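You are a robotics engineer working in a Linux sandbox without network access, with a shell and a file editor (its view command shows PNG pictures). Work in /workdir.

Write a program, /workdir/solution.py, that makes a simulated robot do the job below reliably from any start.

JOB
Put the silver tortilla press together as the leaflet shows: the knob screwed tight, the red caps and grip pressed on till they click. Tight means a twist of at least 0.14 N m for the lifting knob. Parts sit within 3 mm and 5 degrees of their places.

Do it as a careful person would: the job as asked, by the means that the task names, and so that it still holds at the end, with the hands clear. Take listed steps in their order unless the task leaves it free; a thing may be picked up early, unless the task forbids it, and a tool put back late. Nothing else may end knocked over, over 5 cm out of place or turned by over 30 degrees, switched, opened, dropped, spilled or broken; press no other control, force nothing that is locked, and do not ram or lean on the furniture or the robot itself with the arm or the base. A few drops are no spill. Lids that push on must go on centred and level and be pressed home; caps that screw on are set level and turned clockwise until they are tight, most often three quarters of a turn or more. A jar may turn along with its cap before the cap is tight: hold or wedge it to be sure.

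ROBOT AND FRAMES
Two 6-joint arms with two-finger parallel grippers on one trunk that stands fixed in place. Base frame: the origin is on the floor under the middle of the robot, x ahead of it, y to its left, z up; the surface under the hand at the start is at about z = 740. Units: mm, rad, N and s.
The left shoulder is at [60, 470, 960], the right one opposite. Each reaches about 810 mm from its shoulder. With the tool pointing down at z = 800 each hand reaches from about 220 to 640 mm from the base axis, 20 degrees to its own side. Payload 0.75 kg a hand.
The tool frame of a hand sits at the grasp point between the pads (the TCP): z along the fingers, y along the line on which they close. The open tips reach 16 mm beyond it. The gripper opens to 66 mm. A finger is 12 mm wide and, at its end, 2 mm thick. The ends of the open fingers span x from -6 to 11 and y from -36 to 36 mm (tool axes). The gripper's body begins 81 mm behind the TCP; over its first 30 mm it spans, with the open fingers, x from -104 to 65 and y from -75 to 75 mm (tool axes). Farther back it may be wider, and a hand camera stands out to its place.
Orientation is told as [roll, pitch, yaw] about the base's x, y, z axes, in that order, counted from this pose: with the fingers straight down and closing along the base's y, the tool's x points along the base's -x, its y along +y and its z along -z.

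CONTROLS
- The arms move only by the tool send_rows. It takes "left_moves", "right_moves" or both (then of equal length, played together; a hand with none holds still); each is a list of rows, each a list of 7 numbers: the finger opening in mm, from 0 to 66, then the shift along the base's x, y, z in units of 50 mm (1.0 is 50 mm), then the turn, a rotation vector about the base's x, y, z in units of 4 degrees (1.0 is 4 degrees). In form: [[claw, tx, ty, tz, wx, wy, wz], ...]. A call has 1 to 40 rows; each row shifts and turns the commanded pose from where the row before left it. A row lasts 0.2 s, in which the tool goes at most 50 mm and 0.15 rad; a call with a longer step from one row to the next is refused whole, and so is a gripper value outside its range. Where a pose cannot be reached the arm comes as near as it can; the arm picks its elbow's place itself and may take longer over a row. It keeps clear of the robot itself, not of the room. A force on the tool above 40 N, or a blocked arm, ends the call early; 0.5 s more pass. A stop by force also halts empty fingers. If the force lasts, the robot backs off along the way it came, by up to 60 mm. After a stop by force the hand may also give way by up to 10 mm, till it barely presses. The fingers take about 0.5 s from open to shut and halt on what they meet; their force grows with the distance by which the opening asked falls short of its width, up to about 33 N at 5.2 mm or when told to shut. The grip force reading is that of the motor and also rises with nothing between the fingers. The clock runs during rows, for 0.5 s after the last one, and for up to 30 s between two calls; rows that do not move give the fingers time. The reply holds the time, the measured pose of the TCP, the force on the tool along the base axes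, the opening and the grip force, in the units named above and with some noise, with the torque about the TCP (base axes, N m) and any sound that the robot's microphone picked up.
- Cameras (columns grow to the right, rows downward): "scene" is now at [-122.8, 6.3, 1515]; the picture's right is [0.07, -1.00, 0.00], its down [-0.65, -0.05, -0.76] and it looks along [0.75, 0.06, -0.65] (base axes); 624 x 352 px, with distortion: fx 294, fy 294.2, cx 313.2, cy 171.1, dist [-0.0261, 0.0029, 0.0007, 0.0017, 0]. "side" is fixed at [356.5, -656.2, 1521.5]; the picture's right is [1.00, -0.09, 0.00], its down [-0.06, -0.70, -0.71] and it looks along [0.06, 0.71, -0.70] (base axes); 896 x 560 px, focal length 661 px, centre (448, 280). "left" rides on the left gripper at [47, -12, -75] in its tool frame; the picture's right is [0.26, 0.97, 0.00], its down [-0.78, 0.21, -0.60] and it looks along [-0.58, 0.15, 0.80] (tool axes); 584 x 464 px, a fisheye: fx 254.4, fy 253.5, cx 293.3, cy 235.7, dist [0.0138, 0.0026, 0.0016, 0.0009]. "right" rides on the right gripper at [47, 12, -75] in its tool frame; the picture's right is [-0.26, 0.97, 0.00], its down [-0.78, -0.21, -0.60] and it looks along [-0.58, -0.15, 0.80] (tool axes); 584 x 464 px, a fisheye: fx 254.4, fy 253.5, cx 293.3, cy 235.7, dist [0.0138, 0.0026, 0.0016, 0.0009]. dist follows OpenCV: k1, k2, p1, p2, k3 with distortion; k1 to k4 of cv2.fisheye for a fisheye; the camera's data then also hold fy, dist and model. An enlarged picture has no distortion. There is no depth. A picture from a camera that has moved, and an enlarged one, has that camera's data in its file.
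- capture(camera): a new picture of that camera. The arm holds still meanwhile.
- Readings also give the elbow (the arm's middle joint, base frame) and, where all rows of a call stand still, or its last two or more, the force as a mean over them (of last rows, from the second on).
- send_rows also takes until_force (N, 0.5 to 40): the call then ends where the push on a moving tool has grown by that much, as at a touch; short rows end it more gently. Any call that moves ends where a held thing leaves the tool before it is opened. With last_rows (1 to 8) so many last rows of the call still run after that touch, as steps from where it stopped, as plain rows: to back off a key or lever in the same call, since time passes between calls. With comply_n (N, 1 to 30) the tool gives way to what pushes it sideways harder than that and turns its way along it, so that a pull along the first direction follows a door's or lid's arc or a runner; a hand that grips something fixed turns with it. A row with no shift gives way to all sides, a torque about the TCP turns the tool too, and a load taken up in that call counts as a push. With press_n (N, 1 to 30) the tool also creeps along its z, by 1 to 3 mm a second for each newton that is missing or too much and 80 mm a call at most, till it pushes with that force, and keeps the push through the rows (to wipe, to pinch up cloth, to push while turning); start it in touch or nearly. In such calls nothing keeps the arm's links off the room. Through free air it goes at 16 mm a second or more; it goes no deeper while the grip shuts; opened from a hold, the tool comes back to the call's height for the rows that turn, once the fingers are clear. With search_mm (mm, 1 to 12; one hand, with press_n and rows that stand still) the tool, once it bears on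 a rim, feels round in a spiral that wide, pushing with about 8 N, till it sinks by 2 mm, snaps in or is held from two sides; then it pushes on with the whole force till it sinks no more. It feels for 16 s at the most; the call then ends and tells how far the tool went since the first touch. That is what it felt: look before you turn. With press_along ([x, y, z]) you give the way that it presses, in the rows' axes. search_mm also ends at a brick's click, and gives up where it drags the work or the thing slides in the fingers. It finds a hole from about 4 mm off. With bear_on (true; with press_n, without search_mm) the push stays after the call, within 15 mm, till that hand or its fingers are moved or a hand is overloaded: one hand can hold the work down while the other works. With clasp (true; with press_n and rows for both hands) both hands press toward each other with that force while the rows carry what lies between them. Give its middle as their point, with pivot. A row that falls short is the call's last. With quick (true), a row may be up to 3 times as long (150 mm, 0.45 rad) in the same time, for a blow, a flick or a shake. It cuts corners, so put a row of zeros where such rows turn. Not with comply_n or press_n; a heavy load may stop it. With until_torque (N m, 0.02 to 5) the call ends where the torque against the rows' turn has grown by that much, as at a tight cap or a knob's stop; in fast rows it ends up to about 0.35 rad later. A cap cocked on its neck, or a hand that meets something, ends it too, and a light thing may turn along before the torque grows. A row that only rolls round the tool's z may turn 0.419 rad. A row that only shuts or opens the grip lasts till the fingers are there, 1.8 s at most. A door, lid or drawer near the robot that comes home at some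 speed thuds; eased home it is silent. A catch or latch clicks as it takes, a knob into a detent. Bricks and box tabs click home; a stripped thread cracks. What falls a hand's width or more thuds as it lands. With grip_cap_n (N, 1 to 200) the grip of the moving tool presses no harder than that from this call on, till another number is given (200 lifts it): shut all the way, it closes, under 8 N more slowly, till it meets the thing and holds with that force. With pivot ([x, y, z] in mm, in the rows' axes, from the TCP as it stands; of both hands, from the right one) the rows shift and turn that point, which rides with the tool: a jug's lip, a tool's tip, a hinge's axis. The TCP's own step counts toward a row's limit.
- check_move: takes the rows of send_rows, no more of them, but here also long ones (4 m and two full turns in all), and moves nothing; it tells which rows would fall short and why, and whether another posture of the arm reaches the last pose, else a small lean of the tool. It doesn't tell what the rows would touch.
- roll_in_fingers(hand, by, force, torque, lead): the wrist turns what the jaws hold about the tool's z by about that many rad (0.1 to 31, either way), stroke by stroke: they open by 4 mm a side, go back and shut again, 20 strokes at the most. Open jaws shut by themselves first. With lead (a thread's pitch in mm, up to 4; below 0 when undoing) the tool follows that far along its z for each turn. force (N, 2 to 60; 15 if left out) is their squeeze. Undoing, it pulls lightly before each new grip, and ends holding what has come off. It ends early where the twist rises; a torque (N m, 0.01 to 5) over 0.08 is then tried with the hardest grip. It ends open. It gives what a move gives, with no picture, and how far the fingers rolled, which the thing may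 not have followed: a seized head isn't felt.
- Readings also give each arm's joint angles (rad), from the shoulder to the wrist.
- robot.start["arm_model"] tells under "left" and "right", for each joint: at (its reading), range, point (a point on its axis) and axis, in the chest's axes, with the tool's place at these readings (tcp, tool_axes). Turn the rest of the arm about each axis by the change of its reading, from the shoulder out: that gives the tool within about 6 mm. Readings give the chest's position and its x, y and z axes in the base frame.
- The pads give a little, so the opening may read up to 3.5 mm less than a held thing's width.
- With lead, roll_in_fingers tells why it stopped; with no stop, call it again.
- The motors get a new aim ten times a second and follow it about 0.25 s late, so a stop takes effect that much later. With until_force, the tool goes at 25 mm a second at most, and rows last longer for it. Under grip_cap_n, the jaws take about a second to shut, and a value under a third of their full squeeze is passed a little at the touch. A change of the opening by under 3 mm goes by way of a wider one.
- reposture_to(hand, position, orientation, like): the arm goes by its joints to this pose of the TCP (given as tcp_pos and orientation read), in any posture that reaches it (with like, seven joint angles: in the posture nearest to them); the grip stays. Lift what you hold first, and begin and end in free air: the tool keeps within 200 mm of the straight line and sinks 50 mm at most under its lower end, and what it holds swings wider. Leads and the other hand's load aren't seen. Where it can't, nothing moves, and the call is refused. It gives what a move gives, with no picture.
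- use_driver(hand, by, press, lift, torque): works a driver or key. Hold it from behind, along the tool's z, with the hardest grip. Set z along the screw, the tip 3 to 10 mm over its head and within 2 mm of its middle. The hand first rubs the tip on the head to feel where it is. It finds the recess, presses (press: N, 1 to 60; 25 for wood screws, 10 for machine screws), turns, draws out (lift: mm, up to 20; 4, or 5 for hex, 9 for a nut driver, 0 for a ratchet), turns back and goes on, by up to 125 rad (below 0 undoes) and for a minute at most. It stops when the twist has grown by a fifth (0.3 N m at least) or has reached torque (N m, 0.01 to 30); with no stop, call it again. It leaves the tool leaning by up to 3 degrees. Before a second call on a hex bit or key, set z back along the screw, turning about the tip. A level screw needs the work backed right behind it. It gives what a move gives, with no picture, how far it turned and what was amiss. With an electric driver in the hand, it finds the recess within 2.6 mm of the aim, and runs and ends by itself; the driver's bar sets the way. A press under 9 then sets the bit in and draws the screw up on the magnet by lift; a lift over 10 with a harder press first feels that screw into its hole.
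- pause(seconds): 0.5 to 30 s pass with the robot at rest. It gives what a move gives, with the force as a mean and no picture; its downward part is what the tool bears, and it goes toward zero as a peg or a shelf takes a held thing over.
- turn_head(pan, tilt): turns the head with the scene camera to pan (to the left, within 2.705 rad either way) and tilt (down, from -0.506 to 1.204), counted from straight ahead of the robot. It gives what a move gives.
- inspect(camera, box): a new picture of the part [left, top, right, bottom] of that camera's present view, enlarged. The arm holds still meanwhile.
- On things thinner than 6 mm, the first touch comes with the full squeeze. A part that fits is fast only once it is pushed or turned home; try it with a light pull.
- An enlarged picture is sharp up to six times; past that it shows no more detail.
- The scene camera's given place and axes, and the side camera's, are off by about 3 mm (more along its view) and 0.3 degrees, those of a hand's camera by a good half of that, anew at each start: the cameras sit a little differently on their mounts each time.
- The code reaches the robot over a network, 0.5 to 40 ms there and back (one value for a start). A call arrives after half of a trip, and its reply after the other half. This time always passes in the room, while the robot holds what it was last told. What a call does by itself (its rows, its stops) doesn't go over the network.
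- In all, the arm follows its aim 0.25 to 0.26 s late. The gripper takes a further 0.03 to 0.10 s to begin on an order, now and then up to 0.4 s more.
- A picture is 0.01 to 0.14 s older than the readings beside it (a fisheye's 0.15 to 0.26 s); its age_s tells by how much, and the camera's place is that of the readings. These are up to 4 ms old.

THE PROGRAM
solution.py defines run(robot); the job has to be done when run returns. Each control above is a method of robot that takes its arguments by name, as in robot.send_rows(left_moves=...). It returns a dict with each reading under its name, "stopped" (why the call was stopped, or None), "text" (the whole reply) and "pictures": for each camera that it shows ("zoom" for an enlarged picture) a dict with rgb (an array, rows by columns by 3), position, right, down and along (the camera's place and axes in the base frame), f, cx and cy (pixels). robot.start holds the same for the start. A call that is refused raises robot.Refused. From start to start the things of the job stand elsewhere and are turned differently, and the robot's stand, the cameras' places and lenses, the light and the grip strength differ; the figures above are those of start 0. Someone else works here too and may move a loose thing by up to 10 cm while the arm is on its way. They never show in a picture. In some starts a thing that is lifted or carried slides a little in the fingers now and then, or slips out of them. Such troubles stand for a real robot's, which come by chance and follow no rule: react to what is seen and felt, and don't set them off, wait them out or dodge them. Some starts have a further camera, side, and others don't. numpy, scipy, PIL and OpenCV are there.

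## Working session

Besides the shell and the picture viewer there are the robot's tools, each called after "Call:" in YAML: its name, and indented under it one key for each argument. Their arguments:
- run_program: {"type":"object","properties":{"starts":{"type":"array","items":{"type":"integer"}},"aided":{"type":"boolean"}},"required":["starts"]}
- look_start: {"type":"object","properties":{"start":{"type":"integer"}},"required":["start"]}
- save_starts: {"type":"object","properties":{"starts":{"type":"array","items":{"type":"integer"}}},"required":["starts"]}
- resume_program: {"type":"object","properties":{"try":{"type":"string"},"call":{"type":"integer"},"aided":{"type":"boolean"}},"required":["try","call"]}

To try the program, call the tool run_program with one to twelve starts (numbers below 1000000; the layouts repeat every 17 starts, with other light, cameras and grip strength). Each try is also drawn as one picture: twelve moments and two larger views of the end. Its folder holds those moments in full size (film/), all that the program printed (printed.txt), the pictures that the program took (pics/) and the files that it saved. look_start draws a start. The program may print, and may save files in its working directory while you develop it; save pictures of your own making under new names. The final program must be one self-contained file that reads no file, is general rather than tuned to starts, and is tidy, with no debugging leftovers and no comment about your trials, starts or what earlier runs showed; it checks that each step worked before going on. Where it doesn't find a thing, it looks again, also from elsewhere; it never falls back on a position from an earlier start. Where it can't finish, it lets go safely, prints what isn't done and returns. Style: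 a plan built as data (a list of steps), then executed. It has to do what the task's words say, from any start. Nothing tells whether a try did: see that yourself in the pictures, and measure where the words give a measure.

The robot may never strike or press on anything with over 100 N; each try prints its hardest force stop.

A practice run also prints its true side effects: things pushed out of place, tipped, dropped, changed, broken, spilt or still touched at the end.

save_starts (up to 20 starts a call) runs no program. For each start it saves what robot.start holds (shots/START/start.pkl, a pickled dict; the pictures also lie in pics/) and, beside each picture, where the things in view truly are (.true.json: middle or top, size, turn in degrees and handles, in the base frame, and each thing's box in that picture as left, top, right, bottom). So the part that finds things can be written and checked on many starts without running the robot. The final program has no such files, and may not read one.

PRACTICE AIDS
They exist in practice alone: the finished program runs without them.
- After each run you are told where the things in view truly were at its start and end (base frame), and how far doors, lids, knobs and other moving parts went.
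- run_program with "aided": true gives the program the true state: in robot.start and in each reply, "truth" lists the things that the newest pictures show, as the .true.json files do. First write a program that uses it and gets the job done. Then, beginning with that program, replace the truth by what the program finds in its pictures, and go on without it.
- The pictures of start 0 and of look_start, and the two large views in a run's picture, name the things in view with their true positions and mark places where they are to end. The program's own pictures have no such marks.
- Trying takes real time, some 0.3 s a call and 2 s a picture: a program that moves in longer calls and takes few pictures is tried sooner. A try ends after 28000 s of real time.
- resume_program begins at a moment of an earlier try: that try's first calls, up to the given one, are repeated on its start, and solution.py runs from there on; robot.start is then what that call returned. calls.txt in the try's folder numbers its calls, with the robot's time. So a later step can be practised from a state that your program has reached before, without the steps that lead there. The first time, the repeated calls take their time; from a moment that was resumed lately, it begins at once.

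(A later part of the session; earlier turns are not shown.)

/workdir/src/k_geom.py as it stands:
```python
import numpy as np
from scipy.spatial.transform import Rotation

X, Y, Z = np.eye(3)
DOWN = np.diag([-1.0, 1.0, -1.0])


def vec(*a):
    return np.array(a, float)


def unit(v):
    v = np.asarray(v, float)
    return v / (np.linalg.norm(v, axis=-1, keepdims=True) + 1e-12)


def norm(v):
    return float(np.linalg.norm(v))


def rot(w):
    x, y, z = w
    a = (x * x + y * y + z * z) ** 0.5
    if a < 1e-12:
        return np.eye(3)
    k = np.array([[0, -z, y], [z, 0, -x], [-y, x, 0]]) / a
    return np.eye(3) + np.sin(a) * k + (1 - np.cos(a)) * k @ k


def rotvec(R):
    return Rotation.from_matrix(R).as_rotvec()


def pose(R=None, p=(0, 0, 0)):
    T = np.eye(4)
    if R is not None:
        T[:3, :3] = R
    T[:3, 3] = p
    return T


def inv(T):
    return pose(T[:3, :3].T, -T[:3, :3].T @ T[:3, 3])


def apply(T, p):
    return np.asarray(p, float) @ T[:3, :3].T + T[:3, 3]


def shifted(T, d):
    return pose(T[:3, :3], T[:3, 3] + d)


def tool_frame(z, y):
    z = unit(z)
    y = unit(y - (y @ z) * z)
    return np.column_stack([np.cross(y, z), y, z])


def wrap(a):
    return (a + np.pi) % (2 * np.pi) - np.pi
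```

Call:
run_program:
  starts: [1,3,4,8,9,11,13]
  aided: true

```text
start 1: the program ran to its end; ended at 8 s after 12 calls; force stops 0; side effects: none; picture: runs/004_start1/film.png
truly, at the start (base frame, mm): press base middle [572.0, 160.0, 798.0], turned -90.0 degrees; lower press plate middle [640.0, 357.0, 766.0], turned -176.0 degrees; upper press plate middle [588.0, -55.0, 772.0], turned -90.0 degrees; press lever middle [497.0, 426.0, 770.0], turned -180.0 degrees; pivot pin middle [447.0, -190.0, 792.0], turned -90.0 degrees; pivot pin middle [507.0, -190.0, 792.0], turned -90.0 degrees; pin cap middle [385.0, -120.0, 749.0], turned 111.0 degrees; pin cap middle [541.0, -270.0, 749.0], turned -171.0 degrees; lever grip middle [370.0, 168.0, 779.0], turned 34.0 degrees; lifting knob middle [385.0, 42.0, 753.0], turned 104.0 degrees; red salsa jar middle [452.0, -335.0, 776.0], turned -100.0 degrees; blue parts board middle [572.0, 160.0, 768.0], turned -90.0 degrees; green salsa jar middle [472.0, -425.0, 776.0], turned -98.0 degrees
truly, at the end (base frame, mm): press base middle [572.0, 160.0, 798.0], turned -90.0 degrees; lower press plate middle [640.0, 357.0, 766.0], turned -176.0 degrees; upper press plate middle [588.0, -55.0, 772.0], turned -90.0 degrees; press lever middle [497.0, 426.0, 770.0], turned -180.0 degrees; pivot pin middle [447.0, -190.0, 792.0], turned -90.0 degrees; pivot pin middle [507.0, -190.0, 792.0], turned -90.0 degrees; pin cap middle [385.0, -120.0, 749.0], turned 111.0 degrees; pin cap middle [541.0, -270.0, 749.0], turned -171.0 degrees; lever grip middle [370.0, 168.0, 779.0], turned 34.0 degrees; lifting knob middle [385.0, 42.0, 753.0], turned 104.0 degrees; brown carton back bottom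 flap middle [208.0, -795.0, 751.0], turned to 0.0 degrees (shut 90.0, open 0.0); brown carton back wall middle [297.0, -795.0, 751.0], turned to 178.0 degrees (shut 90.0, open 0.0); brown carton front bottom flap middle [208.0, -645.0, 742.0], turned to 0.0 degrees (shut 90.0, open 0.0); brown carton left bottom flap middle [212.0, -615.0, 748.0], turned to 0.0 degrees (shut 90.0, open 0.0); brown carton middle [297.0, -645.0, 742.0], turned -90.0 degrees; brown carton left wall middle [297.0, -615.0, 748.0], turned to 2.0 degrees (shut 90.0, open 0.0)
truly, parts that move: brown carton back bottom flap turns from 90 (shut) to 0 (open) degrees: 0 at the start, 0 to 0 on the way, 0 at the end; brown carton back wall turns from 90 (shut) to 0 (open) degrees: 178 at the start, 178 to 178 on the way, 178 at the end; brown carton front bottom flap turns from 90 (shut) to 0 (open) degrees: 0 at the start, 0 to 0 on the way, 0 at the end; brown carton left bottom flap turns from 90 (shut) to 0 (open) degrees: 0 at the start, 0 to 0 on the way, 0 at the end; brown carton left wall turns from 90 (shut) to 0 (open) degrees: 2 at the start, 2 to 2 on the way, 2 at the end
press base [572.0, 160.0, 798.0] -90.0 4.44 times; it has an f, cx and cy of its own
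lower press plate [640.0, 357.0, 766.0] -176.0 6.09 times; it has an f, cx and cy of its own
upper press plate [588.0, -55.0, 772.0] -90.0 4.79 times; it has an f, cx and cy of its own
press lever [497.0, 426.0, 770.0] -180.0 6.29 times; it has an f, cx and cy of its own
pivot pin [447.0, -190.0, 792.0] -90.0 7.47 times; it has an f, cx and cy of its own
pivot pin [507.0, -190.0, 792.0] -90.0 7.47 times; it has an f, cx and cy of its own
pin cap [385.0, -120.0, 749.0] 111.0 7.47 times; it has an f, cx and cy of its own
pin cap [541.0, -270.0, 749.0] -171.0 7.47 times; it has an f, cx and cy of its own
lever grip [370.0, 168.0, 779.0] 34.0 7.47 times; it has an f, cx and cy of its own
lifting knob [385.0, 42.0, 753.0] 104.0 7.47 times; it has an f, cx and cy of its own

start 3: the program ran to its end; ended at 5 s after 12 calls; force stops 1, the hardest at 50 N; side effects: none; picture: runs/004_start3/film.png
truly, at the start (base frame, mm): press base middle [613.0, 98.0, 798.0], turned 91.0 degrees; lower press plate middle [685.0, 337.0, 766.0], turned -89.0 degrees; upper press plate middle [646.0, -143.0, 772.0], turned -89.0 degrees; press lever middle [550.0, 336.0, 770.0], turned -179.0 degrees; pivot pin middle [507.0, -280.0, 792.0], turned -89.0 degrees; pivot pin middle [567.0, -279.0, 792.0], turned -89.0 degrees; pin cap middle [411.0, -176.0, 749.0], turned 23.0 degrees; pin cap middle [640.0, -340.0, 751.0], turned -16.0 degrees; lever grip middle [433.0, 273.0, 779.0], turned -26.0 degrees; lifting knob middle [485.0, -225.0, 765.0], turned -76.0 degrees; brown carton left wall middle [347.0, -715.0, 748.0], turned to 2.0 degrees (shut 90.0, open 0.0); brown carton left bottom flap middle [262.0, -715.0, 748.0], turned to 0.0 degrees (shut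 90.0, open 0.0); brown carton middle [347.0, -745.0, 742.0], turned -90.0 degrees; brown carton front bottom flap middle [258.0, -745.0, 742.0], turned to 0.0 degrees (shut 90.0, open 0.0); brown carton left top flap middle [432.0, -715.0, 748.0], turned to 0.0 degrees (shut 90.0, open 0.0); brown carton front top flap middle [436.0, -745.0, 742.0], turned to 0.0 degrees (shut 90.0, open 0.0)
truly, at the end (base frame, mm): press base middle [613.0, 98.0, 798.0], turned 91.0 degrees; lower press plate middle [685.0, 337.0, 766.0], turned -89.0 degrees; upper press plate middle [646.0, -143.0, 772.0], turned -89.0 degrees; press lever middle [550.0, 336.0, 770.0], turned -179.0 degrees; pivot pin middle [507.0, -280.0, 792.0], turned -89.0 degrees; pivot pin middle [567.0, -279.0, 792.0], turned -89.0 degrees; pin cap middle [411.0, -176.0, 749.0], turned 23.0 degrees; pin cap middle [640.0, -340.0, 751.0], turned -16.0 degrees; lever grip middle [433.0, 273.0, 779.0], turned -26.0 degrees; lifting knob middle [485.0, -225.0, 765.0], turned -76.0 degrees; brown carton back bottom flap middle [258.0, -895.0, 751.0], turned to 0.0 degrees (shut 90.0, open 0.0); brown carton front bottom flap middle [258.0, -745.0, 742.0], turned to 0.0 degrees (shut 90.0, open 0.0); brown carton left bottom flap middle [262.0, -715.0, 748.0], turned to 0.0 degrees (shut 90.0, open 0.0); brown carton back wall middle [347.0, -895.0, 751.0], turned to 178.0 degrees (shut 90.0, open 0.0); brown carton middle [347.0, -745.0, 742.0], turned -90.0 degrees; brown carton left wall middle [347.0, -715.0, 748.0], turned to 2.0 degrees (shut 90.0, open 0.0)
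truly, parts that move: brown carton left wall turns from 90 (shut) to 0 (open) degrees: 2 at the start, 2 to 2 on the way, 2 at the end; brown carton left bottom flap turns from 90 (shut) to 0 (open) degrees: 0 at the start, 0 to 0 on the way, 0 at the end; brown carton front bottom flap turns from 90 (shut) to 0 (open) degrees: 0 at the start, 0 to 0 on the way, 0 at the end; brown carton left top flap turns from 90 (shut) to 0 (open) degrees: 0 at the start, 0 to 0 on the way, 0 at the end; brown carton front top flap turns from 90 (shut) to 0 (open) degrees: 0 at the start, 0 to 0 on the way, 0 at the end; brown carton back bottom flap turns from 90 (shut) to 0 (open) degrees: 0 at the start, 0 to 0 on the way, 0 at the end; brown carton back wall turns from 90 (shut) to 0 (open) degrees: 178 at the start, 178 to 178 on the way, 178 at the end
press base [613.0, 98.0, 798.0] 91.0 6.09 times; it has an f, cx and cy of its own
lower press plate [685.0, 337.0, 766.0] -89.0 7.47 times; it has an f, cx and cy of its own
upper press plate [646.0, -143.0, 772.0] -89.0 6.91 times; it has an f, cx and cy of its own
press lever [550.0, 336.0, 770.0] -179.0 7.47 times; it has an f, cx and cy of its own
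pivot pin [507.0, -280.0, 792.0] -89.0 7.47 times; it has an f, cx and cy of its own
pivot pin [567.0, -279.0, 792.0] -89.0 7.47 times; it has an f, cx and cy of its own
pin cap [411.0, -176.0, 749.0] 23.0 7.47 times; it has an f, cx and cy of its own
pin cap [640.0, -340.0, 751.0] -16.0 7.47 times; it has an f, cx and cy of its own
lever grip [433.0, 273.0, 779.0] -26.0 7.47 times; it has an f, cx and cy of its own
lifting knob [485.0, -225.0, 765.0] -76.0 7.47 times; it has an f, cx and cy of its own

start 4: the program ran to its end; ended at 8 s after 12 calls; force stops 1, the hardest at 44 N; side effects: none; picture: runs/004_start4/film.png
truly, at the start (base frame, mm): press base middle [348.0, 203.0, 793.0], turned 160.0 degrees; lower press plate middle [644.0, 455.0, 766.0], turned -107.0 degrees; upper press plate middle [588.0, -105.0, 772.0], turned -90.0 degrees; press lever middle [497.0, 376.0, 770.0], turned 180.0 degrees; pivot pin middle [447.0, -240.0, 792.0], turned -90.0 degrees; pivot pin middle [507.0, -240.0, 792.0], turned -90.0 degrees; pin cap middle [494.0, -322.0, 749.0], turned -168.0 degrees; pin cap middle [459.0, -84.0, 761.0], turned -70.0 degrees; lever grip middle [420.0, 387.0, 791.0], turned -102.0 degrees; lifting knob middle [374.0, -251.0, 753.0], turned 172.0 degrees; red salsa jar middle [452.0, -385.0, 776.0], turned -100.0 degrees; green salsa jar middle [472.0, -475.0, 776.0], turned -98.0 degrees
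truly, at the end (base frame, mm): press base middle [348.0, 203.0, 793.0], turned 160.0 degrees; lower press plate middle [644.0, 455.0, 766.0], turned -107.0 degrees; upper press plate middle [588.0, -105.0, 772.0], turned -90.0 degrees; press lever middle [497.0, 376.0, 770.0], turned 180.0 degrees; pivot pin middle [447.0, -240.0, 792.0], turned -90.0 degrees; pivot pin middle [507.0, -240.0, 792.0], turned -90.0 degrees; pin cap middle [494.0, -322.0, 749.0], turned -168.0 degrees; pin cap middle [459.0, -84.0, 761.0], turned -70.0 degrees; lever grip middle [420.0, 387.0, 791.0], turned -102.0 degrees; lifting knob middle [374.0, -251.0, 753.0], turned 172.0 degrees; brown carton back bottom flap middle [208.0, -845.0, 751.0], turned to 0.0 degrees (shut 90.0, open 0.0); brown carton front bottom flap middle [208.0, -695.0, 742.0], turned to 0.0 degrees (shut 90.0, open 0.0); brown carton left bottom flap middle [212.0, -665.0, 748.0], turned to 0.0 degrees (shut 90.0, open 0.0); brown carton back wall middle [297.0, -845.0, 751.0], turned to 178.0 degrees (shut 90.0, open 0.0); brown carton middle [297.0, -695.0, 742.0], turned -90.0 degrees; brown carton left wall middle [297.0, -665.0, 748.0], turned to 2.0 degrees (shut 90.0, open 0.0)
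truly, parts that move: brown carton back bottom flap turns from 90 (shut) to 0 (open) degrees: 0 at the start, 0 to 0 on the way, 0 at the end; brown carton front bottom flap turns from 90 (shut) to 0 (open) degrees: 0 at the start, 0 to 0 on the way, 0 at the end; brown carton left bottom flap turns from 90 (shut) to 0 (open) degrees: 0 at the start, 0 to 0 on the way, 0 at the end; brown carton back wall turns from 90 (shut) to 0 (open) degrees: 178 at the start, 178 to 178 on the way, 178 at the end; brown carton left wall turns from 90 (shut) to 0 (open) degrees: 2 at the start, 2 to 2 on the way, 2 at the end
press base [348.0, 203.0, 793.0] 160.0 4.67 times; it has an f, cx and cy of its own
lower press plate [644.0, 455.0, 766.0] -107.0 6.67 times; it has an f, cx and cy of its own
upper press plate [588.0, -105.0, 772.0] -90.0 5.19 times; it has an f, cx and cy of its own
press lever [497.0, 376.0, 770.0] 180.0 6.15 times; it has an f, cx and cy of its own
pivot pin [447.0, -240.0, 792.0] -90.0 7.47 times; it has an f, cx and cy of its own
pivot pin [507.0, -240.0, 792.0] -90.0 7.47 times; it has an f, cx and cy of its own
pin cap [494.0, -322.0, 749.0] -168.0 7.47 times; it has an f, cx and cy of its own
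pin cap [459.0, -84.0, 761.0] -70.0 7.47 times; it has an f, cx and cy of its own
lever grip [420.0, 387.0, 791.0] -102.0 7.47 times; it has an f, cx and cy of its own
lifting knob [374.0, -251.0, 753.0] 172.0 7.47 times; it has an f, cx and cy of its own

start 8: the program ran to its end; ended at 7 s after 12 calls; force stops 0; side effects: none; picture: runs/004_start8/film.png
truly, at the start (base frame, mm): press base middle [496.0, 255.0, 798.0], turned 88.0 degrees; lower press plate middle [632.0, 525.0, 766.0], turned -90.0 degrees; upper press plate middle [617.0, 25.0, 772.0], turned 178.0 degrees; press lever middle [497.0, 526.0, 770.0], turned -180.0 degrees; pivot pin middle [447.0, -90.0, 792.0], turned -90.0 degrees; pivot pin middle [507.0, -90.0, 792.0], turned -90.0 degrees; pin cap middle [422.0, -165.0, 749.0], turned -21.0 degrees; pin cap middle [371.0, 20.0, 749.0], turned -36.0 degrees; lever grip middle [367.0, 109.0, 752.0], turned 92.0 degrees; lifting knob middle [654.0, -163.0, 753.0], turned -45.0 degrees; blue parts board middle [572.0, 260.0, 768.0], turned -90.0 degrees; red salsa jar middle [452.0, -235.0, 776.0], turned -100.0 degrees; green salsa jar middle [472.0, -325.0, 776.0], turned -98.0 degrees
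truly, at the end (base frame, mm): press base middle [496.0, 255.0, 798.0], turned 88.0 degrees; lower press plate middle [632.0, 525.0, 766.0], turned -90.0 degrees; upper press plate middle [617.0, 25.0, 772.0], turned 178.0 degrees; press lever middle [497.0, 526.0, 770.0], turned -180.0 degrees; pivot pin middle [447.0, -90.0, 792.0], turned -90.0 degrees; pivot pin middle [507.0, -90.0, 792.0], turned -90.0 degrees; pin cap middle [422.0, -165.0, 749.0], turned -21.0 degrees; pin cap middle [371.0, 20.0, 749.0], turned -36.0 degrees; lever grip middle [367.0, 109.0, 752.0], turned 92.0 degrees; lifting knob middle [654.0, -163.0, 753.0], turned -45.0 degrees; brown carton back bottom flap middle [208.0, -695.0, 751.0], turned to 0.0 degrees (shut 90.0, open 0.0); brown carton back wall middle [297.0, -695.0, 751.0], turned to 178.0 degrees (shut 90.0, open 0.0); brown carton front bottom flap middle [208.0, -545.0, 742.0], turned to 0.0 degrees (shut 90.0, open 0.0); brown carton back top flap middle [386.0, -695.0, 751.0], turned to 0.0 degrees (shut 90.0, open 0.0); brown carton left bottom flap middle [212.0, -515.0, 748.0], turned to 0.0 degrees (shut 90.0, open 0.0); brown carton left wall middle [297.0, -515.0, 748.0], turned to 2.0 degrees (shut 90.0, open 0.0)
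truly, parts that move: brown carton back bottom flap turns from 90 (shut) to 0 (open) degrees: 0 at the start, 0 to 0 on the way, 0 at the end; brown carton back wall turns from 90 (shut) to 0 (open) degrees: 178 at the start, 178 to 178 on the way, 178 at the end; brown carton front bottom flap turns from 90 (shut) to 0 (open) degrees: 0 at the start, 0 to 0 on the way, 0 at the end; brown carton back top flap turns from 90 (shut) to 0 (open) degrees: 0 at the start, 0 to 0 on the way, 0 at the end; brown carton left bottom flap turns from 90 (shut) to 0 (open) degrees: 0 at the start, 0 to 0 on the way, 0 at the end; brown carton left wall turns from 90 (shut) to 0 (open) degrees: 2 at the start, 2 to 2 on the way, 2 at the end
press base [496.0, 255.0, 798.0] 88.0 4.87 times; it has an f, cx and cy of its own
lower press plate [632.0, 525.0, 766.0] -90.0 6.75 times; it has an f, cx and cy of its own
upper press plate [617.0, 25.0, 772.0] 178.0 4.87 times; it has an f, cx and cy of its own
press lever [497.0, 526.0, 770.0] -180.0 6.83 times; it has an f, cx and cy of its own
pivot pin [447.0, -90.0, 792.0] -90.0 7.47 times; it has an f, cx and cy of its own
pivot pin [507.0, -90.0, 792.0] -90.0 7.47 times; it has an f, cx and cy of its own
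pin cap [422.0, -165.0, 749.0] -21.0 7.47 times; it has an f, cx and cy of its own
pin cap [371.0, 20.0, 749.0] -36.0 7.47 times; it has an f, cx and cy of its own
lever grip [367.0, 109.0, 752.0] 92.0 7.47 times; it has an f, cx and cy of its own
lifting knob [654.0, -163.0, 753.0] -45.0 7.47 times; it has an f, cx and cy of its own

start 9: the program ran to its end; ended at 7 s after 12 calls; force stops 0; side effects: none; picture: runs/004_start9/film.png
truly, at the start (base frame, mm): press base middle [572.0, 210.0, 798.0], turned -90.0 degrees; lower press plate middle [647.0, 507.0, 766.0], turned 92.0 degrees; upper press plate middle [588.0, -5.0, 772.0], turned -90.0 degrees; press lever middle [497.0, 476.0, 770.0], turned -180.0 degrees; pivot pin middle [447.0, -140.0, 792.0], turned -90.0 degrees; pivot pin middle [507.0, -140.0, 792.0], turned -90.0 degrees; pin cap middle [394.0, -181.0, 749.0], turned 134.0 degrees; pin cap middle [375.0, -33.0, 749.0], turned 74.0 degrees; lever grip middle [366.0, 131.0, 779.0], turned -29.0 degrees; lifting knob middle [339.0, -127.0, 753.0], turned -104.0 degrees; red salsa jar middle [452.0, -285.0, 776.0], turned -100.0 degrees; blue parts board middle [572.0, 210.0, 768.0], turned -90.0 degrees; green salsa jar middle [472.0, -375.0, 776.0], turned -98.0 degrees; masa flour box middle [492.0, -480.0, 777.0], turned -7.0 degrees
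truly, at the end (base frame, mm): press base middle [572.0, 210.0, 798.0], turned -90.0 degrees; lower press plate middle [647.0, 507.0, 766.0], turned 92.0 degrees; upper press plate middle [588.0, -5.0, 772.0], turned -90.0 degrees; press lever middle [497.0, 476.0, 770.0], turned -180.0 degrees; pivot pin middle [447.0, -140.0, 792.0], turned -90.0 degrees; pivot pin middle [507.0, -140.0, 792.0], turned -90.0 degrees; pin cap middle [394.0, -181.0, 749.0], turned 134.0 degrees; pin cap middle [375.0, -33.0, 749.0], turned 74.0 degrees; lever grip middle [366.0, 131.0, 779.0], turned -29.0 degrees; lifting knob middle [339.0, -127.0, 753.0], turned -104.0 degrees; brown carton back bottom flap middle [208.0, -745.0, 751.0], turned to 0.0 degrees (shut 90.0, open 0.0); brown carton back wall middle [297.0, -745.0, 751.0], turned to 178.0 degrees (shut 90.0, open 0.0); brown carton front bottom flap middle [208.0, -595.0, 742.0], turned to 0.0 degrees (shut 90.0, open 0.0); brown carton left bottom flap middle [212.0, -565.0, 748.0], turned to 0.0 degrees (shut 90.0, open 0.0); brown carton back top flap middle [386.0, -745.0, 751.0], turned to 0.0 degrees (shut 90.0, open 0.0); brown carton middle [297.0, -595.0, 742.0], turned -90.0 degrees
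truly, parts that move: brown carton back bottom flap turns from 90 (shut) to 0 (open) degrees: 0 at the start, 0 to 0 on the way, 0 at the end; brown carton back wall turns from 90 (shut) to 0 (open) degrees: 178 at the start, 178 to 178 on the way, 178 at the end; brown carton front bottom flap turns from 90 (shut) to 0 (open) degrees: 0 at the start, 0 to 0 on the way, 0 at the end; brown carton left bottom flap turns from 90 (shut) to 0 (open) degrees: 0 at the start, 0 to 0 on the way, 0 at the end; brown carton back top flap turns from 90 (shut) to 0 (open) degrees: 0 at the start, 0 to 0 on the way, 0 at the end
press base [572.0, 210.0, 798.0] -90.0 3.64 times; it has an f, cx and cy of its own
lower press plate [647.0, 507.0, 766.0] 92.0 5.23 times; it has an f, cx and cy of its own
upper press plate [588.0, -5.0, 772.0] -90.0 3.84 times; it has an f, cx and cy of its own
press lever [497.0, 476.0, 770.0] -180.0 5.28 times; it has an f, cx and cy of its own
pivot pin [447.0, -140.0, 792.0] -90.0 7.47 times; it has an f, cx and cy of its own
pivot pin [507.0, -140.0, 792.0] -90.0 7.47 times; it has an f, cx and cy of its own
pin cap [394.0, -181.0, 749.0] 134.0 7.47 times; it has an f, cx and cy of its own
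pin cap [375.0, -33.0, 749.0] 74.0 7.47 times; it has an f, cx and cy of its own
lever grip [366.0, 131.0, 779.0] -29.0 7.47 times; it has an f, cx and cy of its own
lifting knob [339.0, -127.0, 753.0] -104.0 7.47 times; it has an f, cx and cy of its own

start 11: the program ran to its end; ended at 8 s after 12 calls; force stops 0; side effects: none; picture: runs/004_start11/film.png
truly, at the start (base frame, mm): press base middle [623.0, 195.0, 798.0], turned 89.0 degrees; lower press plate middle [632.0, 425.0, 766.0], turned -90.0 degrees; upper press plate middle [572.0, -5.0, 772.0], turned 93.0 degrees; press lever middle [497.0, 426.0, 770.0], turned 180.0 degrees; pivot pin middle [447.0, -190.0, 792.0], turned -90.0 degrees; pivot pin middle [507.0, -190.0, 792.0], turned -90.0 degrees; pin cap middle [575.0, -262.0, 749.0], turned -85.0 degrees; pin cap middle [427.0, -81.0, 761.0], turned -162.0 degrees; lever grip middle [367.0, 55.0, 779.0], turned 99.0 degrees; lifting knob middle [427.0, 96.0, 765.0], turned -87.0 degrees; red salsa jar middle [452.0, -335.0, 776.0], turned -100.0 degrees; blue parts board middle [572.0, 160.0, 768.0], turned -90.0 degrees
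truly, at the end (base frame, mm): press base middle [623.0, 195.0, 798.0], turned 89.0 degrees; lower press plate middle [632.0, 425.0, 766.0], turned -90.0 degrees; upper press plate middle [572.0, -5.0, 772.0], turned 93.0 degrees; press lever middle [497.0, 426.0, 770.0], turned 180.0 degrees; pivot pin middle [447.0, -190.0, 792.0], turned -90.0 degrees; pivot pin middle [507.0, -190.0, 792.0], turned -90.0 degrees; pin cap middle [575.0, -262.0, 749.0], turned -85.0 degrees; pin cap middle [427.0, -81.0, 761.0], turned -162.0 degrees; lever grip middle [367.0, 55.0, 779.0], turned 99.0 degrees; lifting knob middle [427.0, 96.0, 765.0], turned -87.0 degrees; brown carton back bottom flap middle [208.0, -795.0, 751.0], turned to 0.0 degrees (shut 90.0, open 0.0); brown carton back wall middle [297.0, -795.0, 751.0], turned to 178.0 degrees (shut 90.0, open 0.0); brown carton front bottom flap middle [208.0, -645.0, 742.0], turned to 0.0 degrees (shut 90.0, open 0.0); brown carton left bottom flap middle [212.0, -615.0, 748.0], turned to 0.0 degrees (shut 90.0, open 0.0); brown carton middle [297.0, -645.0, 742.0], turned -90.0 degrees; brown carton left wall middle [297.0, -615.0, 748.0], turned to 2.0 degrees (shut 90.0, open 0.0)
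truly, parts that move: brown carton back bottom flap turns from 90 (shut) to 0 (open) degrees: 0 at the start, 0 to 0 on the way, 0 at the end; brown carton back wall turns from 90 (shut) to 0 (open) degrees: 178 at the start, 178 to 178 on the way, 178 at the end; brown carton front bottom flap turns from 90 (shut) to 0 (open) degrees: 0 at the start, 0 to 0 on the way, 0 at the end; brown carton left bottom flap turns from 90 (shut) to 0 (open) degrees: 0 at the start, 0 to 0 on the way, 0 at the end; brown carton left wall turns from 90 (shut) to 0 (open) degrees: 2 at the start, 2 to 2 on the way, 2 at the end
press base [623.0, 195.0, 798.0] 89.0 4.67 times; it has an f, cx and cy of its own
lower press plate [632.0, 425.0, 766.0] -90.0 6.44 times; it has an f, cx and cy of its own
upper press plate [572.0, -5.0, 772.0] 93.0 5.09 times; it has an f, cx and cy of its own
press lever [497.0, 426.0, 770.0] 180.0 6.09 times; it has an f, cx and cy of its own
pivot pin [447.0, -190.0, 792.0] -90.0 7.47 times; it has an f, cx and cy of its own
pivot pin [507.0, -190.0, 792.0] -90.0 7.47 times; it has an f, cx and cy of its own
pin cap [575.0, -262.0, 749.0] -85.0 7.47 times; it has an f, cx and cy of its own
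pin cap [427.0, -81.0, 761.0] -162.0 7.47 times; it has an f, cx and cy of its own
lever grip [367.0, 55.0, 779.0] 99.0 7.47 times; it has an f, cx and cy of its own
lifting knob [427.0, 96.0, 765.0] -87.0 7.47 times; it has an f, cx and cy of its own

start 13: the program ran to its end; ended at 7 s after 12 calls; force stops 0; side effects: none; picture: runs/004_start13/film.png
truly, at the start (base frame, mm): press base middle [574.0, 273.0, 798.0], turned -90.0 degrees; lower press plate middle [630.0, 525.0, 766.0], turned 93.0 degrees; upper press plate middle [590.0, 58.0, 772.0], turned -90.0 degrees; press lever middle [500.0, 539.0, 770.0], turned 180.0 degrees; pivot pin middle [449.0, -77.0, 792.0], turned -90.0 degrees; pivot pin middle [509.0, -77.0, 792.0], turned -90.0 degrees; pin cap middle [659.0, -174.0, 749.0], turned -132.0 degrees; pin cap middle [444.0, -152.0, 749.0], turned -39.0 degrees; lever grip middle [370.0, 72.0, 779.0], turned 91.0 degrees; lifting knob middle [395.0, 275.0, 753.0], turned -81.0 degrees; red salsa jar middle [452.0, -235.0, 776.0], turned -100.0 degrees; green salsa jar middle [472.0, -325.0, 776.0], turned -98.0 degrees
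truly, at the end (base frame, mm): press base middle [574.0, 273.0, 798.0], turned -90.0 degrees; lower press plate middle [630.0, 525.0, 766.0], turned 93.0 degrees; upper press plate middle [590.0, 58.0, 772.0], turned -90.0 degrees; press lever middle [500.0, 539.0, 770.0], turned 180.0 degrees; pivot pin middle [449.0, -77.0, 792.0], turned -90.0 degrees; pivot pin middle [509.0, -77.0, 792.0], turned -90.0 degrees; pin cap middle [659.0, -174.0, 749.0], turned -132.0 degrees; pin cap middle [444.0, -152.0, 749.0], turned -39.0 degrees; lever grip middle [370.0, 72.0, 779.0], turned 91.0 degrees; lifting knob middle [395.0, 275.0, 753.0], turned -81.0 degrees; brown carton back bottom flap middle [208.0, -695.0, 751.0], turned to 0.0 degrees (shut 90.0, open 0.0); brown carton back wall middle [297.0, -695.0, 751.0], turned to 178.0 degrees (shut 90.0, open 0.0); brown carton front bottom flap middle [208.0, -545.0, 742.0], turned to 0.0 degrees (shut 90.0, open 0.0); brown carton back top flap middle [386.0, -695.0, 751.0], turned to 0.0 degrees (shut 90.0, open 0.0); brown carton left bottom flap middle [212.0, -515.0, 748.0], turned to 0.0 degrees (shut 90.0, open 0.0); brown carton middle [297.0, -545.0, 742.0], turned -90.0 degrees
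truly, parts that move: brown carton back bottom flap turns from 90 (shut) to 0 (open) degrees: 0 at the start, 0 to 0 on the way, 0 at the end; brown carton back wall turns from 90 (shut) to 0 (open) degrees: 178 at the start, 178 to 178 on the way, 178 at the end; brown carton front bottom flap turns from 90 (shut) to 0 (open) degrees: 0 at the start, 0 to 0 on the way, 0 at the end; brown carton back top flap turns from 90 (shut) to 0 (open) degrees: 0 at the start, 0 to 0 on the way, 0 at the end; brown carton left bottom flap turns from 90 (shut) to 0 (open) degrees: 0 at the start, 0 to 0 on the way, 0 at the end
press base [574.0, 273.0, 798.0] -90.0 4.67 times; it has an f, cx and cy of its own
lower press plate [630.0, 525.0, 766.0] 93.0 6.51 times; it has an f, cx and cy of its own
upper press plate [590.0, 58.0, 772.0] -90.0 5.09 times; it has an f, cx and cy of its own
press lever [500.0, 539.0, 770.0] 180.0 6.22 times; it has an f, cx and cy of its own
pivot pin [449.0, -77.0, 792.0] -90.0 7.47 times; it has an f, cx and cy of its own
pivot pin [509.0, -77.0, 792.0] -90.0 7.47 times; it has an f, cx and cy of its own
pin cap [659.0, -174.0, 749.0] -132.0 7.47 times; it has an f, cx and cy of its own
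pin cap [444.0, -152.0, 749.0] -39.0 7.47 times; it has an f, cx and cy of its own
lever grip [370.0, 72.0, 779.0] 91.0 7.47 times; it has an f, cx and cy of its own
lifting knob [395.0, 275.0, 753.0] -81.0 7.47 times; it has an f, cx and cy of its own
```

```bash
ls /workdir/runs
```

```text
002_start0
003_start0
004_start1
004_start11
004_start13
004_start3
004_start4
004_start8
004_start9
```

```bash
cd /workdir; cat > dev/mont.py <<'EOF'
import cv2,sys,numpy as np
def mont(files,out,cols=2,w=896,label=True):
    ims=[]
    for f in files:
        i=cv2.imread(f) if isinstance(f,str) else f
        i=cv2.resize(i,(w,int(w*i.shape[0]/i.shape[1])),interpolation=cv2.INTER_AREA if i.shape[1]>w else cv2.INTER_CUBIC)
        if label and isinstance(f,str): cv2.putText(i,'/'.join(f.split('/')[-3:]).replace('pics/',''),(4,14),0,0.45,(0,255,255),1)
        ims.append(i)
    H=max(i.shape[0] for i in ims)
    ims=[np.pad(i,((0,H-i.shape[0]),(0,0),(0,0))) for i in ims]
    while len(ims)%cols: ims.append(ims[0]*0)
    cv2.imwrite(out,np.vstack([np.hstack(ims[k:k+cols]) for k in range(0,len(ims),cols)]))
if __name__=='__main__':
    mont(sys.argv[3:],'/workdir/pics/a.png',int(sys.argv[1]),int(sys.argv[2]))
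EOF
cat runs/004_start3/calls.txt | head -3; cat runs/004_start4/calls.txt | head -3; ls runs/004_start3/film; python3 dev/mont.py 3 480 runs/004_start3/film/0[369]* runs/004_start4/film/0[369]*
```

```text
1 3.2 s send_rows
2 4.9 s send_rows
3 4.9 s inspect
1 3.3 s send_rows
2 7.3 s send_rows
3 7.3 s inspect
00_0s.png
01_0s.png
02_0s.png
03_5s.png
04_5s.png
05_5s.png
06_5s.png
07_5s.png
08_5s.png
09_5s.png
10_5s.png
11_5s.png
```

View /workdir/pics/a.png

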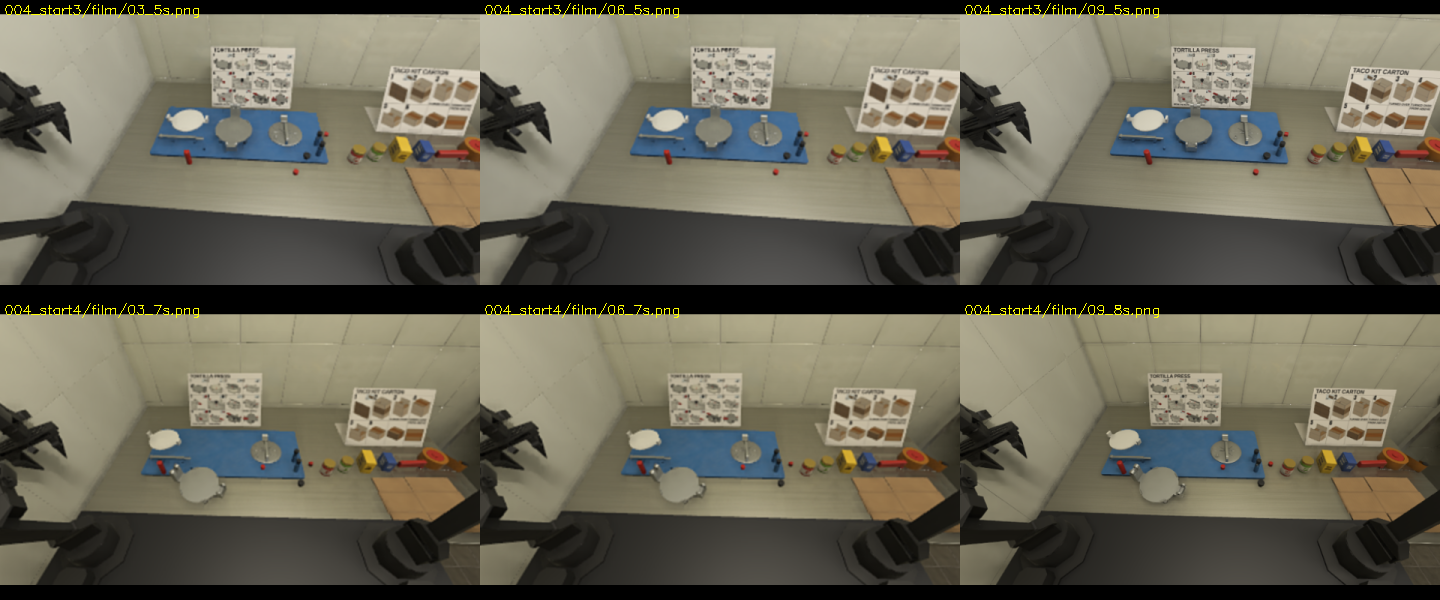

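```bash
cd /workdir; python3 dev/mont.py 2 896 runs/004_start1/pics/003_zoom.png runs/004_start4/pics/003_zoom.png runs/004_start11/pics/003_zoom.png runs/004_start8/pics/005_zoom.png
```

```text
[ WARN:0@0.007] global loadsave.cpp:275 findDecoder imread_('runs/004_start1/pics/003_zoom.png'): can't open/read file: check file path/integrity
Traceback (most recent call last):
  File "/workdir/dev/mont.py", line 14, in <module>
    mont(sys.argv[3:],'/workdir/pics/a.png',int(sys.argv[1]),int(sys.argv[2]))
    ~~~~^^^^^^^^^^^^^^^^^^^^^^^^^^^^^^^^^^^^^^^^^^^^^^^^^^^^^^^^^^^^^^^^^^^^^^
  File "/workdir/dev/mont.py", line 6, in mont
    i=cv2.resize(i,(w,int(w*i.shape[0]/i.shape[1])),interpolation=cv2.INTER_AREA if i.shape[1]>w else cv2.INTER_CUBIC)
                            ^^^^^^^
AttributeError: 'NoneType' object has no attribute 'shape'
```

View /workdir/pics/a.png

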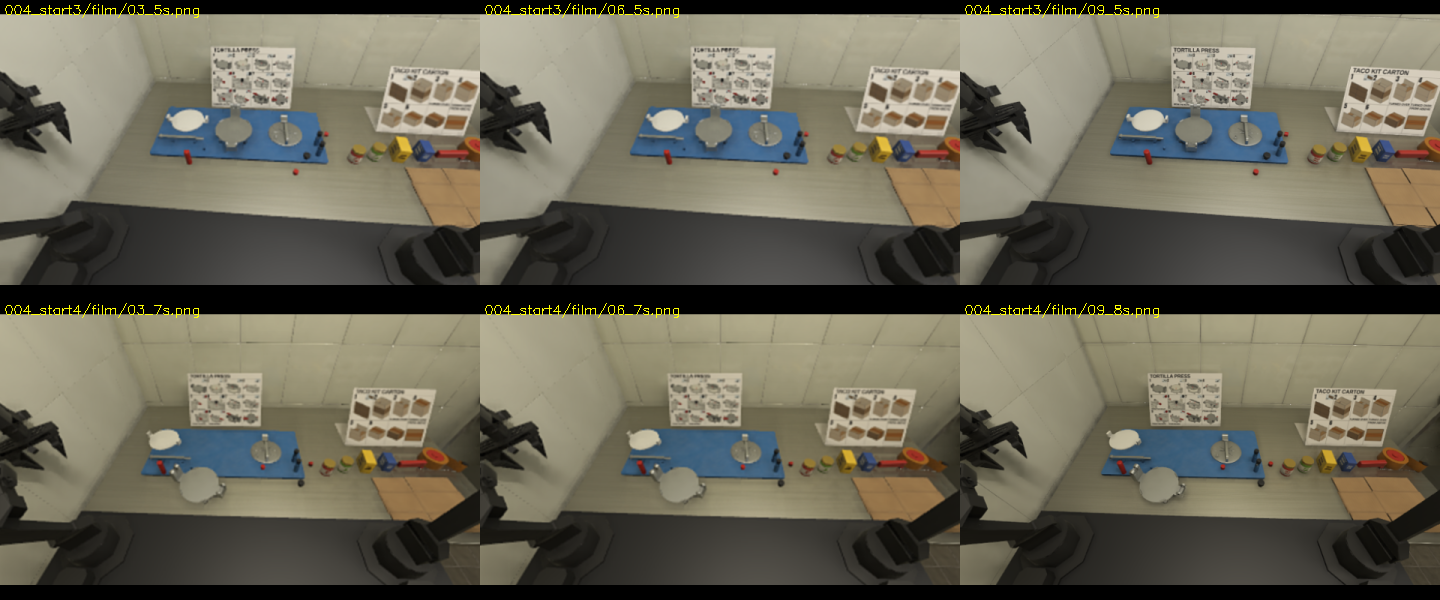

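```bash
cd /workdir; ls runs/004_start1/pics/*.png | xargs -n1 basename | tr '\n' ' '; z(){ ls runs/004_start$1/pics/*zoom.png | sed -n $2p; }; python3 dev/mont.py 2 896 $(z 1 1) $(z 4 1) $(z 11 1) $(z 8 3)
```

```text
000_left.png 000_right.png 000_scene.png 000_side.png 004_zoom.png 005_zoom.png 006_zoom.png 007_zoom.png 008_zoom.png 009_zoom.png 010_zoom.png 011_zoom.png 012_zoom.png 013_zoom.png 
```

View /workdir/pics/a.png

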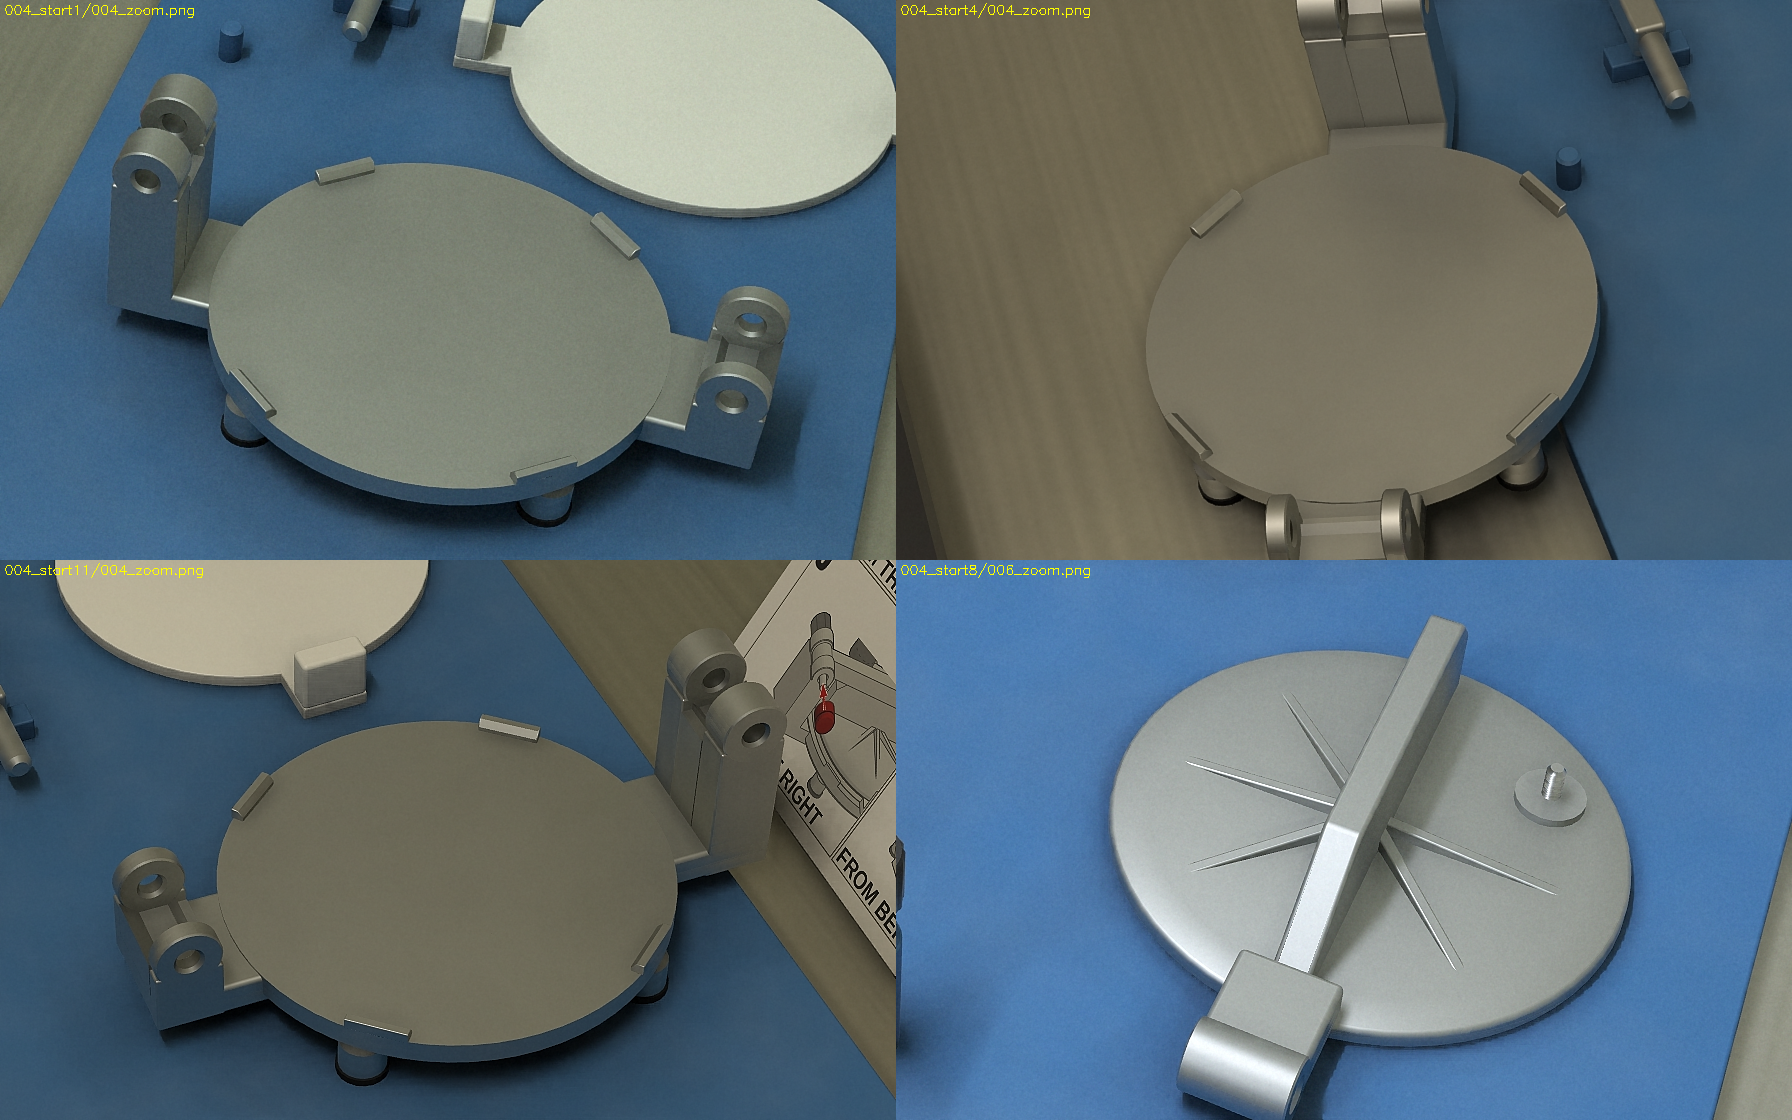

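```bash
cd /workdir; cat > src/k_cam.py <<'EOF'
class View:
    """A picture with its camera: projects points of the base frame and casts rays."""

    def __init__(self, pic):
        self.rgb = pic['rgb']
        self.height, self.width = self.rgb.shape[:2]
        u, _, vt = np.linalg.svd(np.column_stack([pic['right'], pic['down'], pic['along']]))
        self.T = pose(u @ vt, pic['position'])
        self.f = vec(pic['f'], pic.get('fy', pic['f']))
        self.c = vec(pic['cx'], pic['cy']) - 0.5
        self.model = pic.get('model') if pic.get('dist') is not None else None
        self.dist = np.array(pic['dist'], float) if self.model else None
        self._soft = None

    @property
    def soft(self):
        """The picture smoothed, with its dark tones spread."""
        if self._soft is None:
            self._soft = 16 * np.sqrt(cv2.GaussianBlur(self.rgb.astype(np.float32), (0, 0), 0.8) + 8)
        return self._soft

    def pixels(self, q):
        """Pixels of points given in the camera's frame."""
        if self.model == 'fisheye':
            r = np.hypot(q[..., 0], q[..., 1]) + 1e-9
            t = np.arctan2(r, q[..., 2])
            k, t2 = self.dist, t * t
            xy = q[..., :2] * (t * (1 + t2 * (k[0] + t2 * (k[1] + t2 * (k[2] + t2 * k[3])))) / r)[..., None]
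        else:
            xy = q[..., :2] / np.maximum(q[..., 2:], 1e-3)
            if self.model:
                k1, k2, p1, p2, k3 = self.dist
                x, y = xy[..., 0], xy[..., 1]
                r2 = np.minimum(x * x + y * y, 4.0)
                g = 1 + r2 * (k1 + r2 * (k2 + r2 * k3))
                xy = np.stack([x * g + 2 * p1 * x * y + p2 * (r2 + 2 * x * x),
                               y * g + p1 * (r2 + 2 * y * y) + 2 * p2 * x * y], -1)
        return xy * self.f + self.c

    def project(self, p):
        return self.pixels(apply(inv(self.T), p))

    def rays(self, uv):
        xy = (np.asarray(uv, float) - self.c) / self.f
        if self.model == 'fisheye':
            td = np.linalg.norm(xy, axis=-1, keepdims=True) + 1e-9
            k, t = self.dist, td
            for _ in range(6):
                t2 = t * t
                t = td / (1 + t2 * (k[0] + t2 * (k[1] + t2 * (k[2] + t2 * k[3]))))
            q = np.concatenate([xy / td * np.sin(t), np.cos(t)], -1)
        else:
            q = np.concatenate([xy, np.ones(xy.shape[:-1] + (1,))], -1)
            for _ in range(6 if self.model else 0):
                q[..., :2] += xy - (self.pixels(q) - self.c) / self.f
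        return unit(q) @ self.T[:3, :3].T

    def on_level(self, uv, z):
        d = self.rays(uv)
        return self.T[:3, 3] + d * ((z - self.T[2, 3]) / d[..., 2])[..., None]

    def inside(self, uv, margin=0):
        return ((uv[..., 0] >= margin) & (uv[..., 0] <= self.width - 1 - margin)
                & (uv[..., 1] >= margin) & (uv[..., 1] <= self.height - 1 - margin))

    def sample(self, image, uv):
        uv = uv.astype(np.float32)
        return cv2.remap(image, uv[..., 0], uv[..., 1], cv2.INTER_LINEAR, borderMode=cv2.BORDER_REPLICATE)
EOF
sed -i 's/^import numpy as np$/import cv2\nimport numpy as np/' src/k_geom.py
cat > dev/lib.py <<'EOF'
import json,glob,pickle,sys,os
for _f in os.environ.get('MODS','k_geom k_cam').split():
    exec(compile(open(f'/workdir/src/{_f}.py').read(),_f,'exec'))
def load(f):
    d=json.load(open(f.replace('.png','.json'))); d['rgb']=cv2.imread(f)[:,:,::-1].copy(); return View(d)
def zooms(run): return sorted(glob.glob(f'/workdir/runs/{run}/pics/*zoom.png'))
def truth(s):
    th={}
    for f in glob.glob(f'/workdir/shots/{s}/pics/*.true.json'):
        for t in json.load(open(f))['things']:
            if 'yaw' in t: th[(t['name'],tuple(t['centre']))]=t
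    return [th[k] for k in sorted(th)]
def plane_img(v,T,o,a,b,ra,rb,s=4,grid=10):
    A,B=np.meshgrid(np.arange(ra[0],ra[1],1/s),np.arange(rb[1],rb[0],-1/s))
    P=apply(T,np.array(o)+A[...,None]*a+B[...,None]*b)
    im=v.sample(v.rgb,v.project(P))[:,:,::-1].copy()
    for x in range(int(np.ceil(ra[0]/grid))*grid,int(ra[1]),grid):
        for y in range(int(np.ceil(rb[0]/grid))*grid,int(rb[1]),grid):
            cv2.circle(im,(int((x-ra[0])*s),int((rb[1]-y)*s)),1,(0,255,255),-1)
        if x%(2*grid)==0: cv2.putText(im,str(x),(int((x-ra[0])*s)-8,10),0,0.35,(0,255,255),1)
    for y in range(int(np.ceil(rb[0]/grid))*grid,int(rb[1]),grid):
        if y%(2*grid)==0: cv2.putText(im,str(y),(0,int((rb[1]-y)*s)+3),0,0.35,(0,255,255),1)
    return im
def save(ims,name='a',axis=0):
    if axis==0:
        W=max(i.shape[1] for i in ims); im=np.vstack([np.pad(i,((0,2),(0,W-i.shape[1]),(0,0))) for i in ims])
    else:
        H=max(i.shape[0] for i in ims); im=np.hstack([np.pad(i,((0,H-i.shape[0]),(0,2),(0,0))) for i in ims])
    cv2.imwrite(f'/workdir/pics/{name}.png',im); return im
EOF
cat > dev/m1.py <<'EOF'
exec(open('/workdir/dev/lib.py').read())
v=load(zooms('004_start1')[0])
T=pose(rot(Z*-np.pi/2),(572,160,752))
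# find disc top centre assuming z=32
for z in (26,30,34):
    P=apply(inv(T),v.on_level(np.array([[209,318],[670,345],[420,163],[470,489]]),752+z)); print(z,P.round(1).tolist())
ims=[plane_img(v,T,(0,0,30),Y,-X,(-140,140),(-100,100),4)]
ims.append(plane_img(v,T,(25,0,0),Y,Z,(-140,140),(-10,105),4))
save(ims)
EOF
python3 dev/m1.py
```

```text
26 [[29.8, -82.3, 26.0], [-16.8, 82.6, 26.0], [-83.1, -29.5, 26.0], [79.2, 29.6, 26.0]]
30 [[33.7, -81.4, 30.0], [-12.7, 82.7, 30.0], [-78.5, -28.8, 30.0], [82.8, 29.9, 30.0]]
34 [[37.6, -80.4, 34.0], [-8.5, 82.7, 34.0], [-74.0, -28.2, 34.0], [86.4, 30.2, 34.0]]
```

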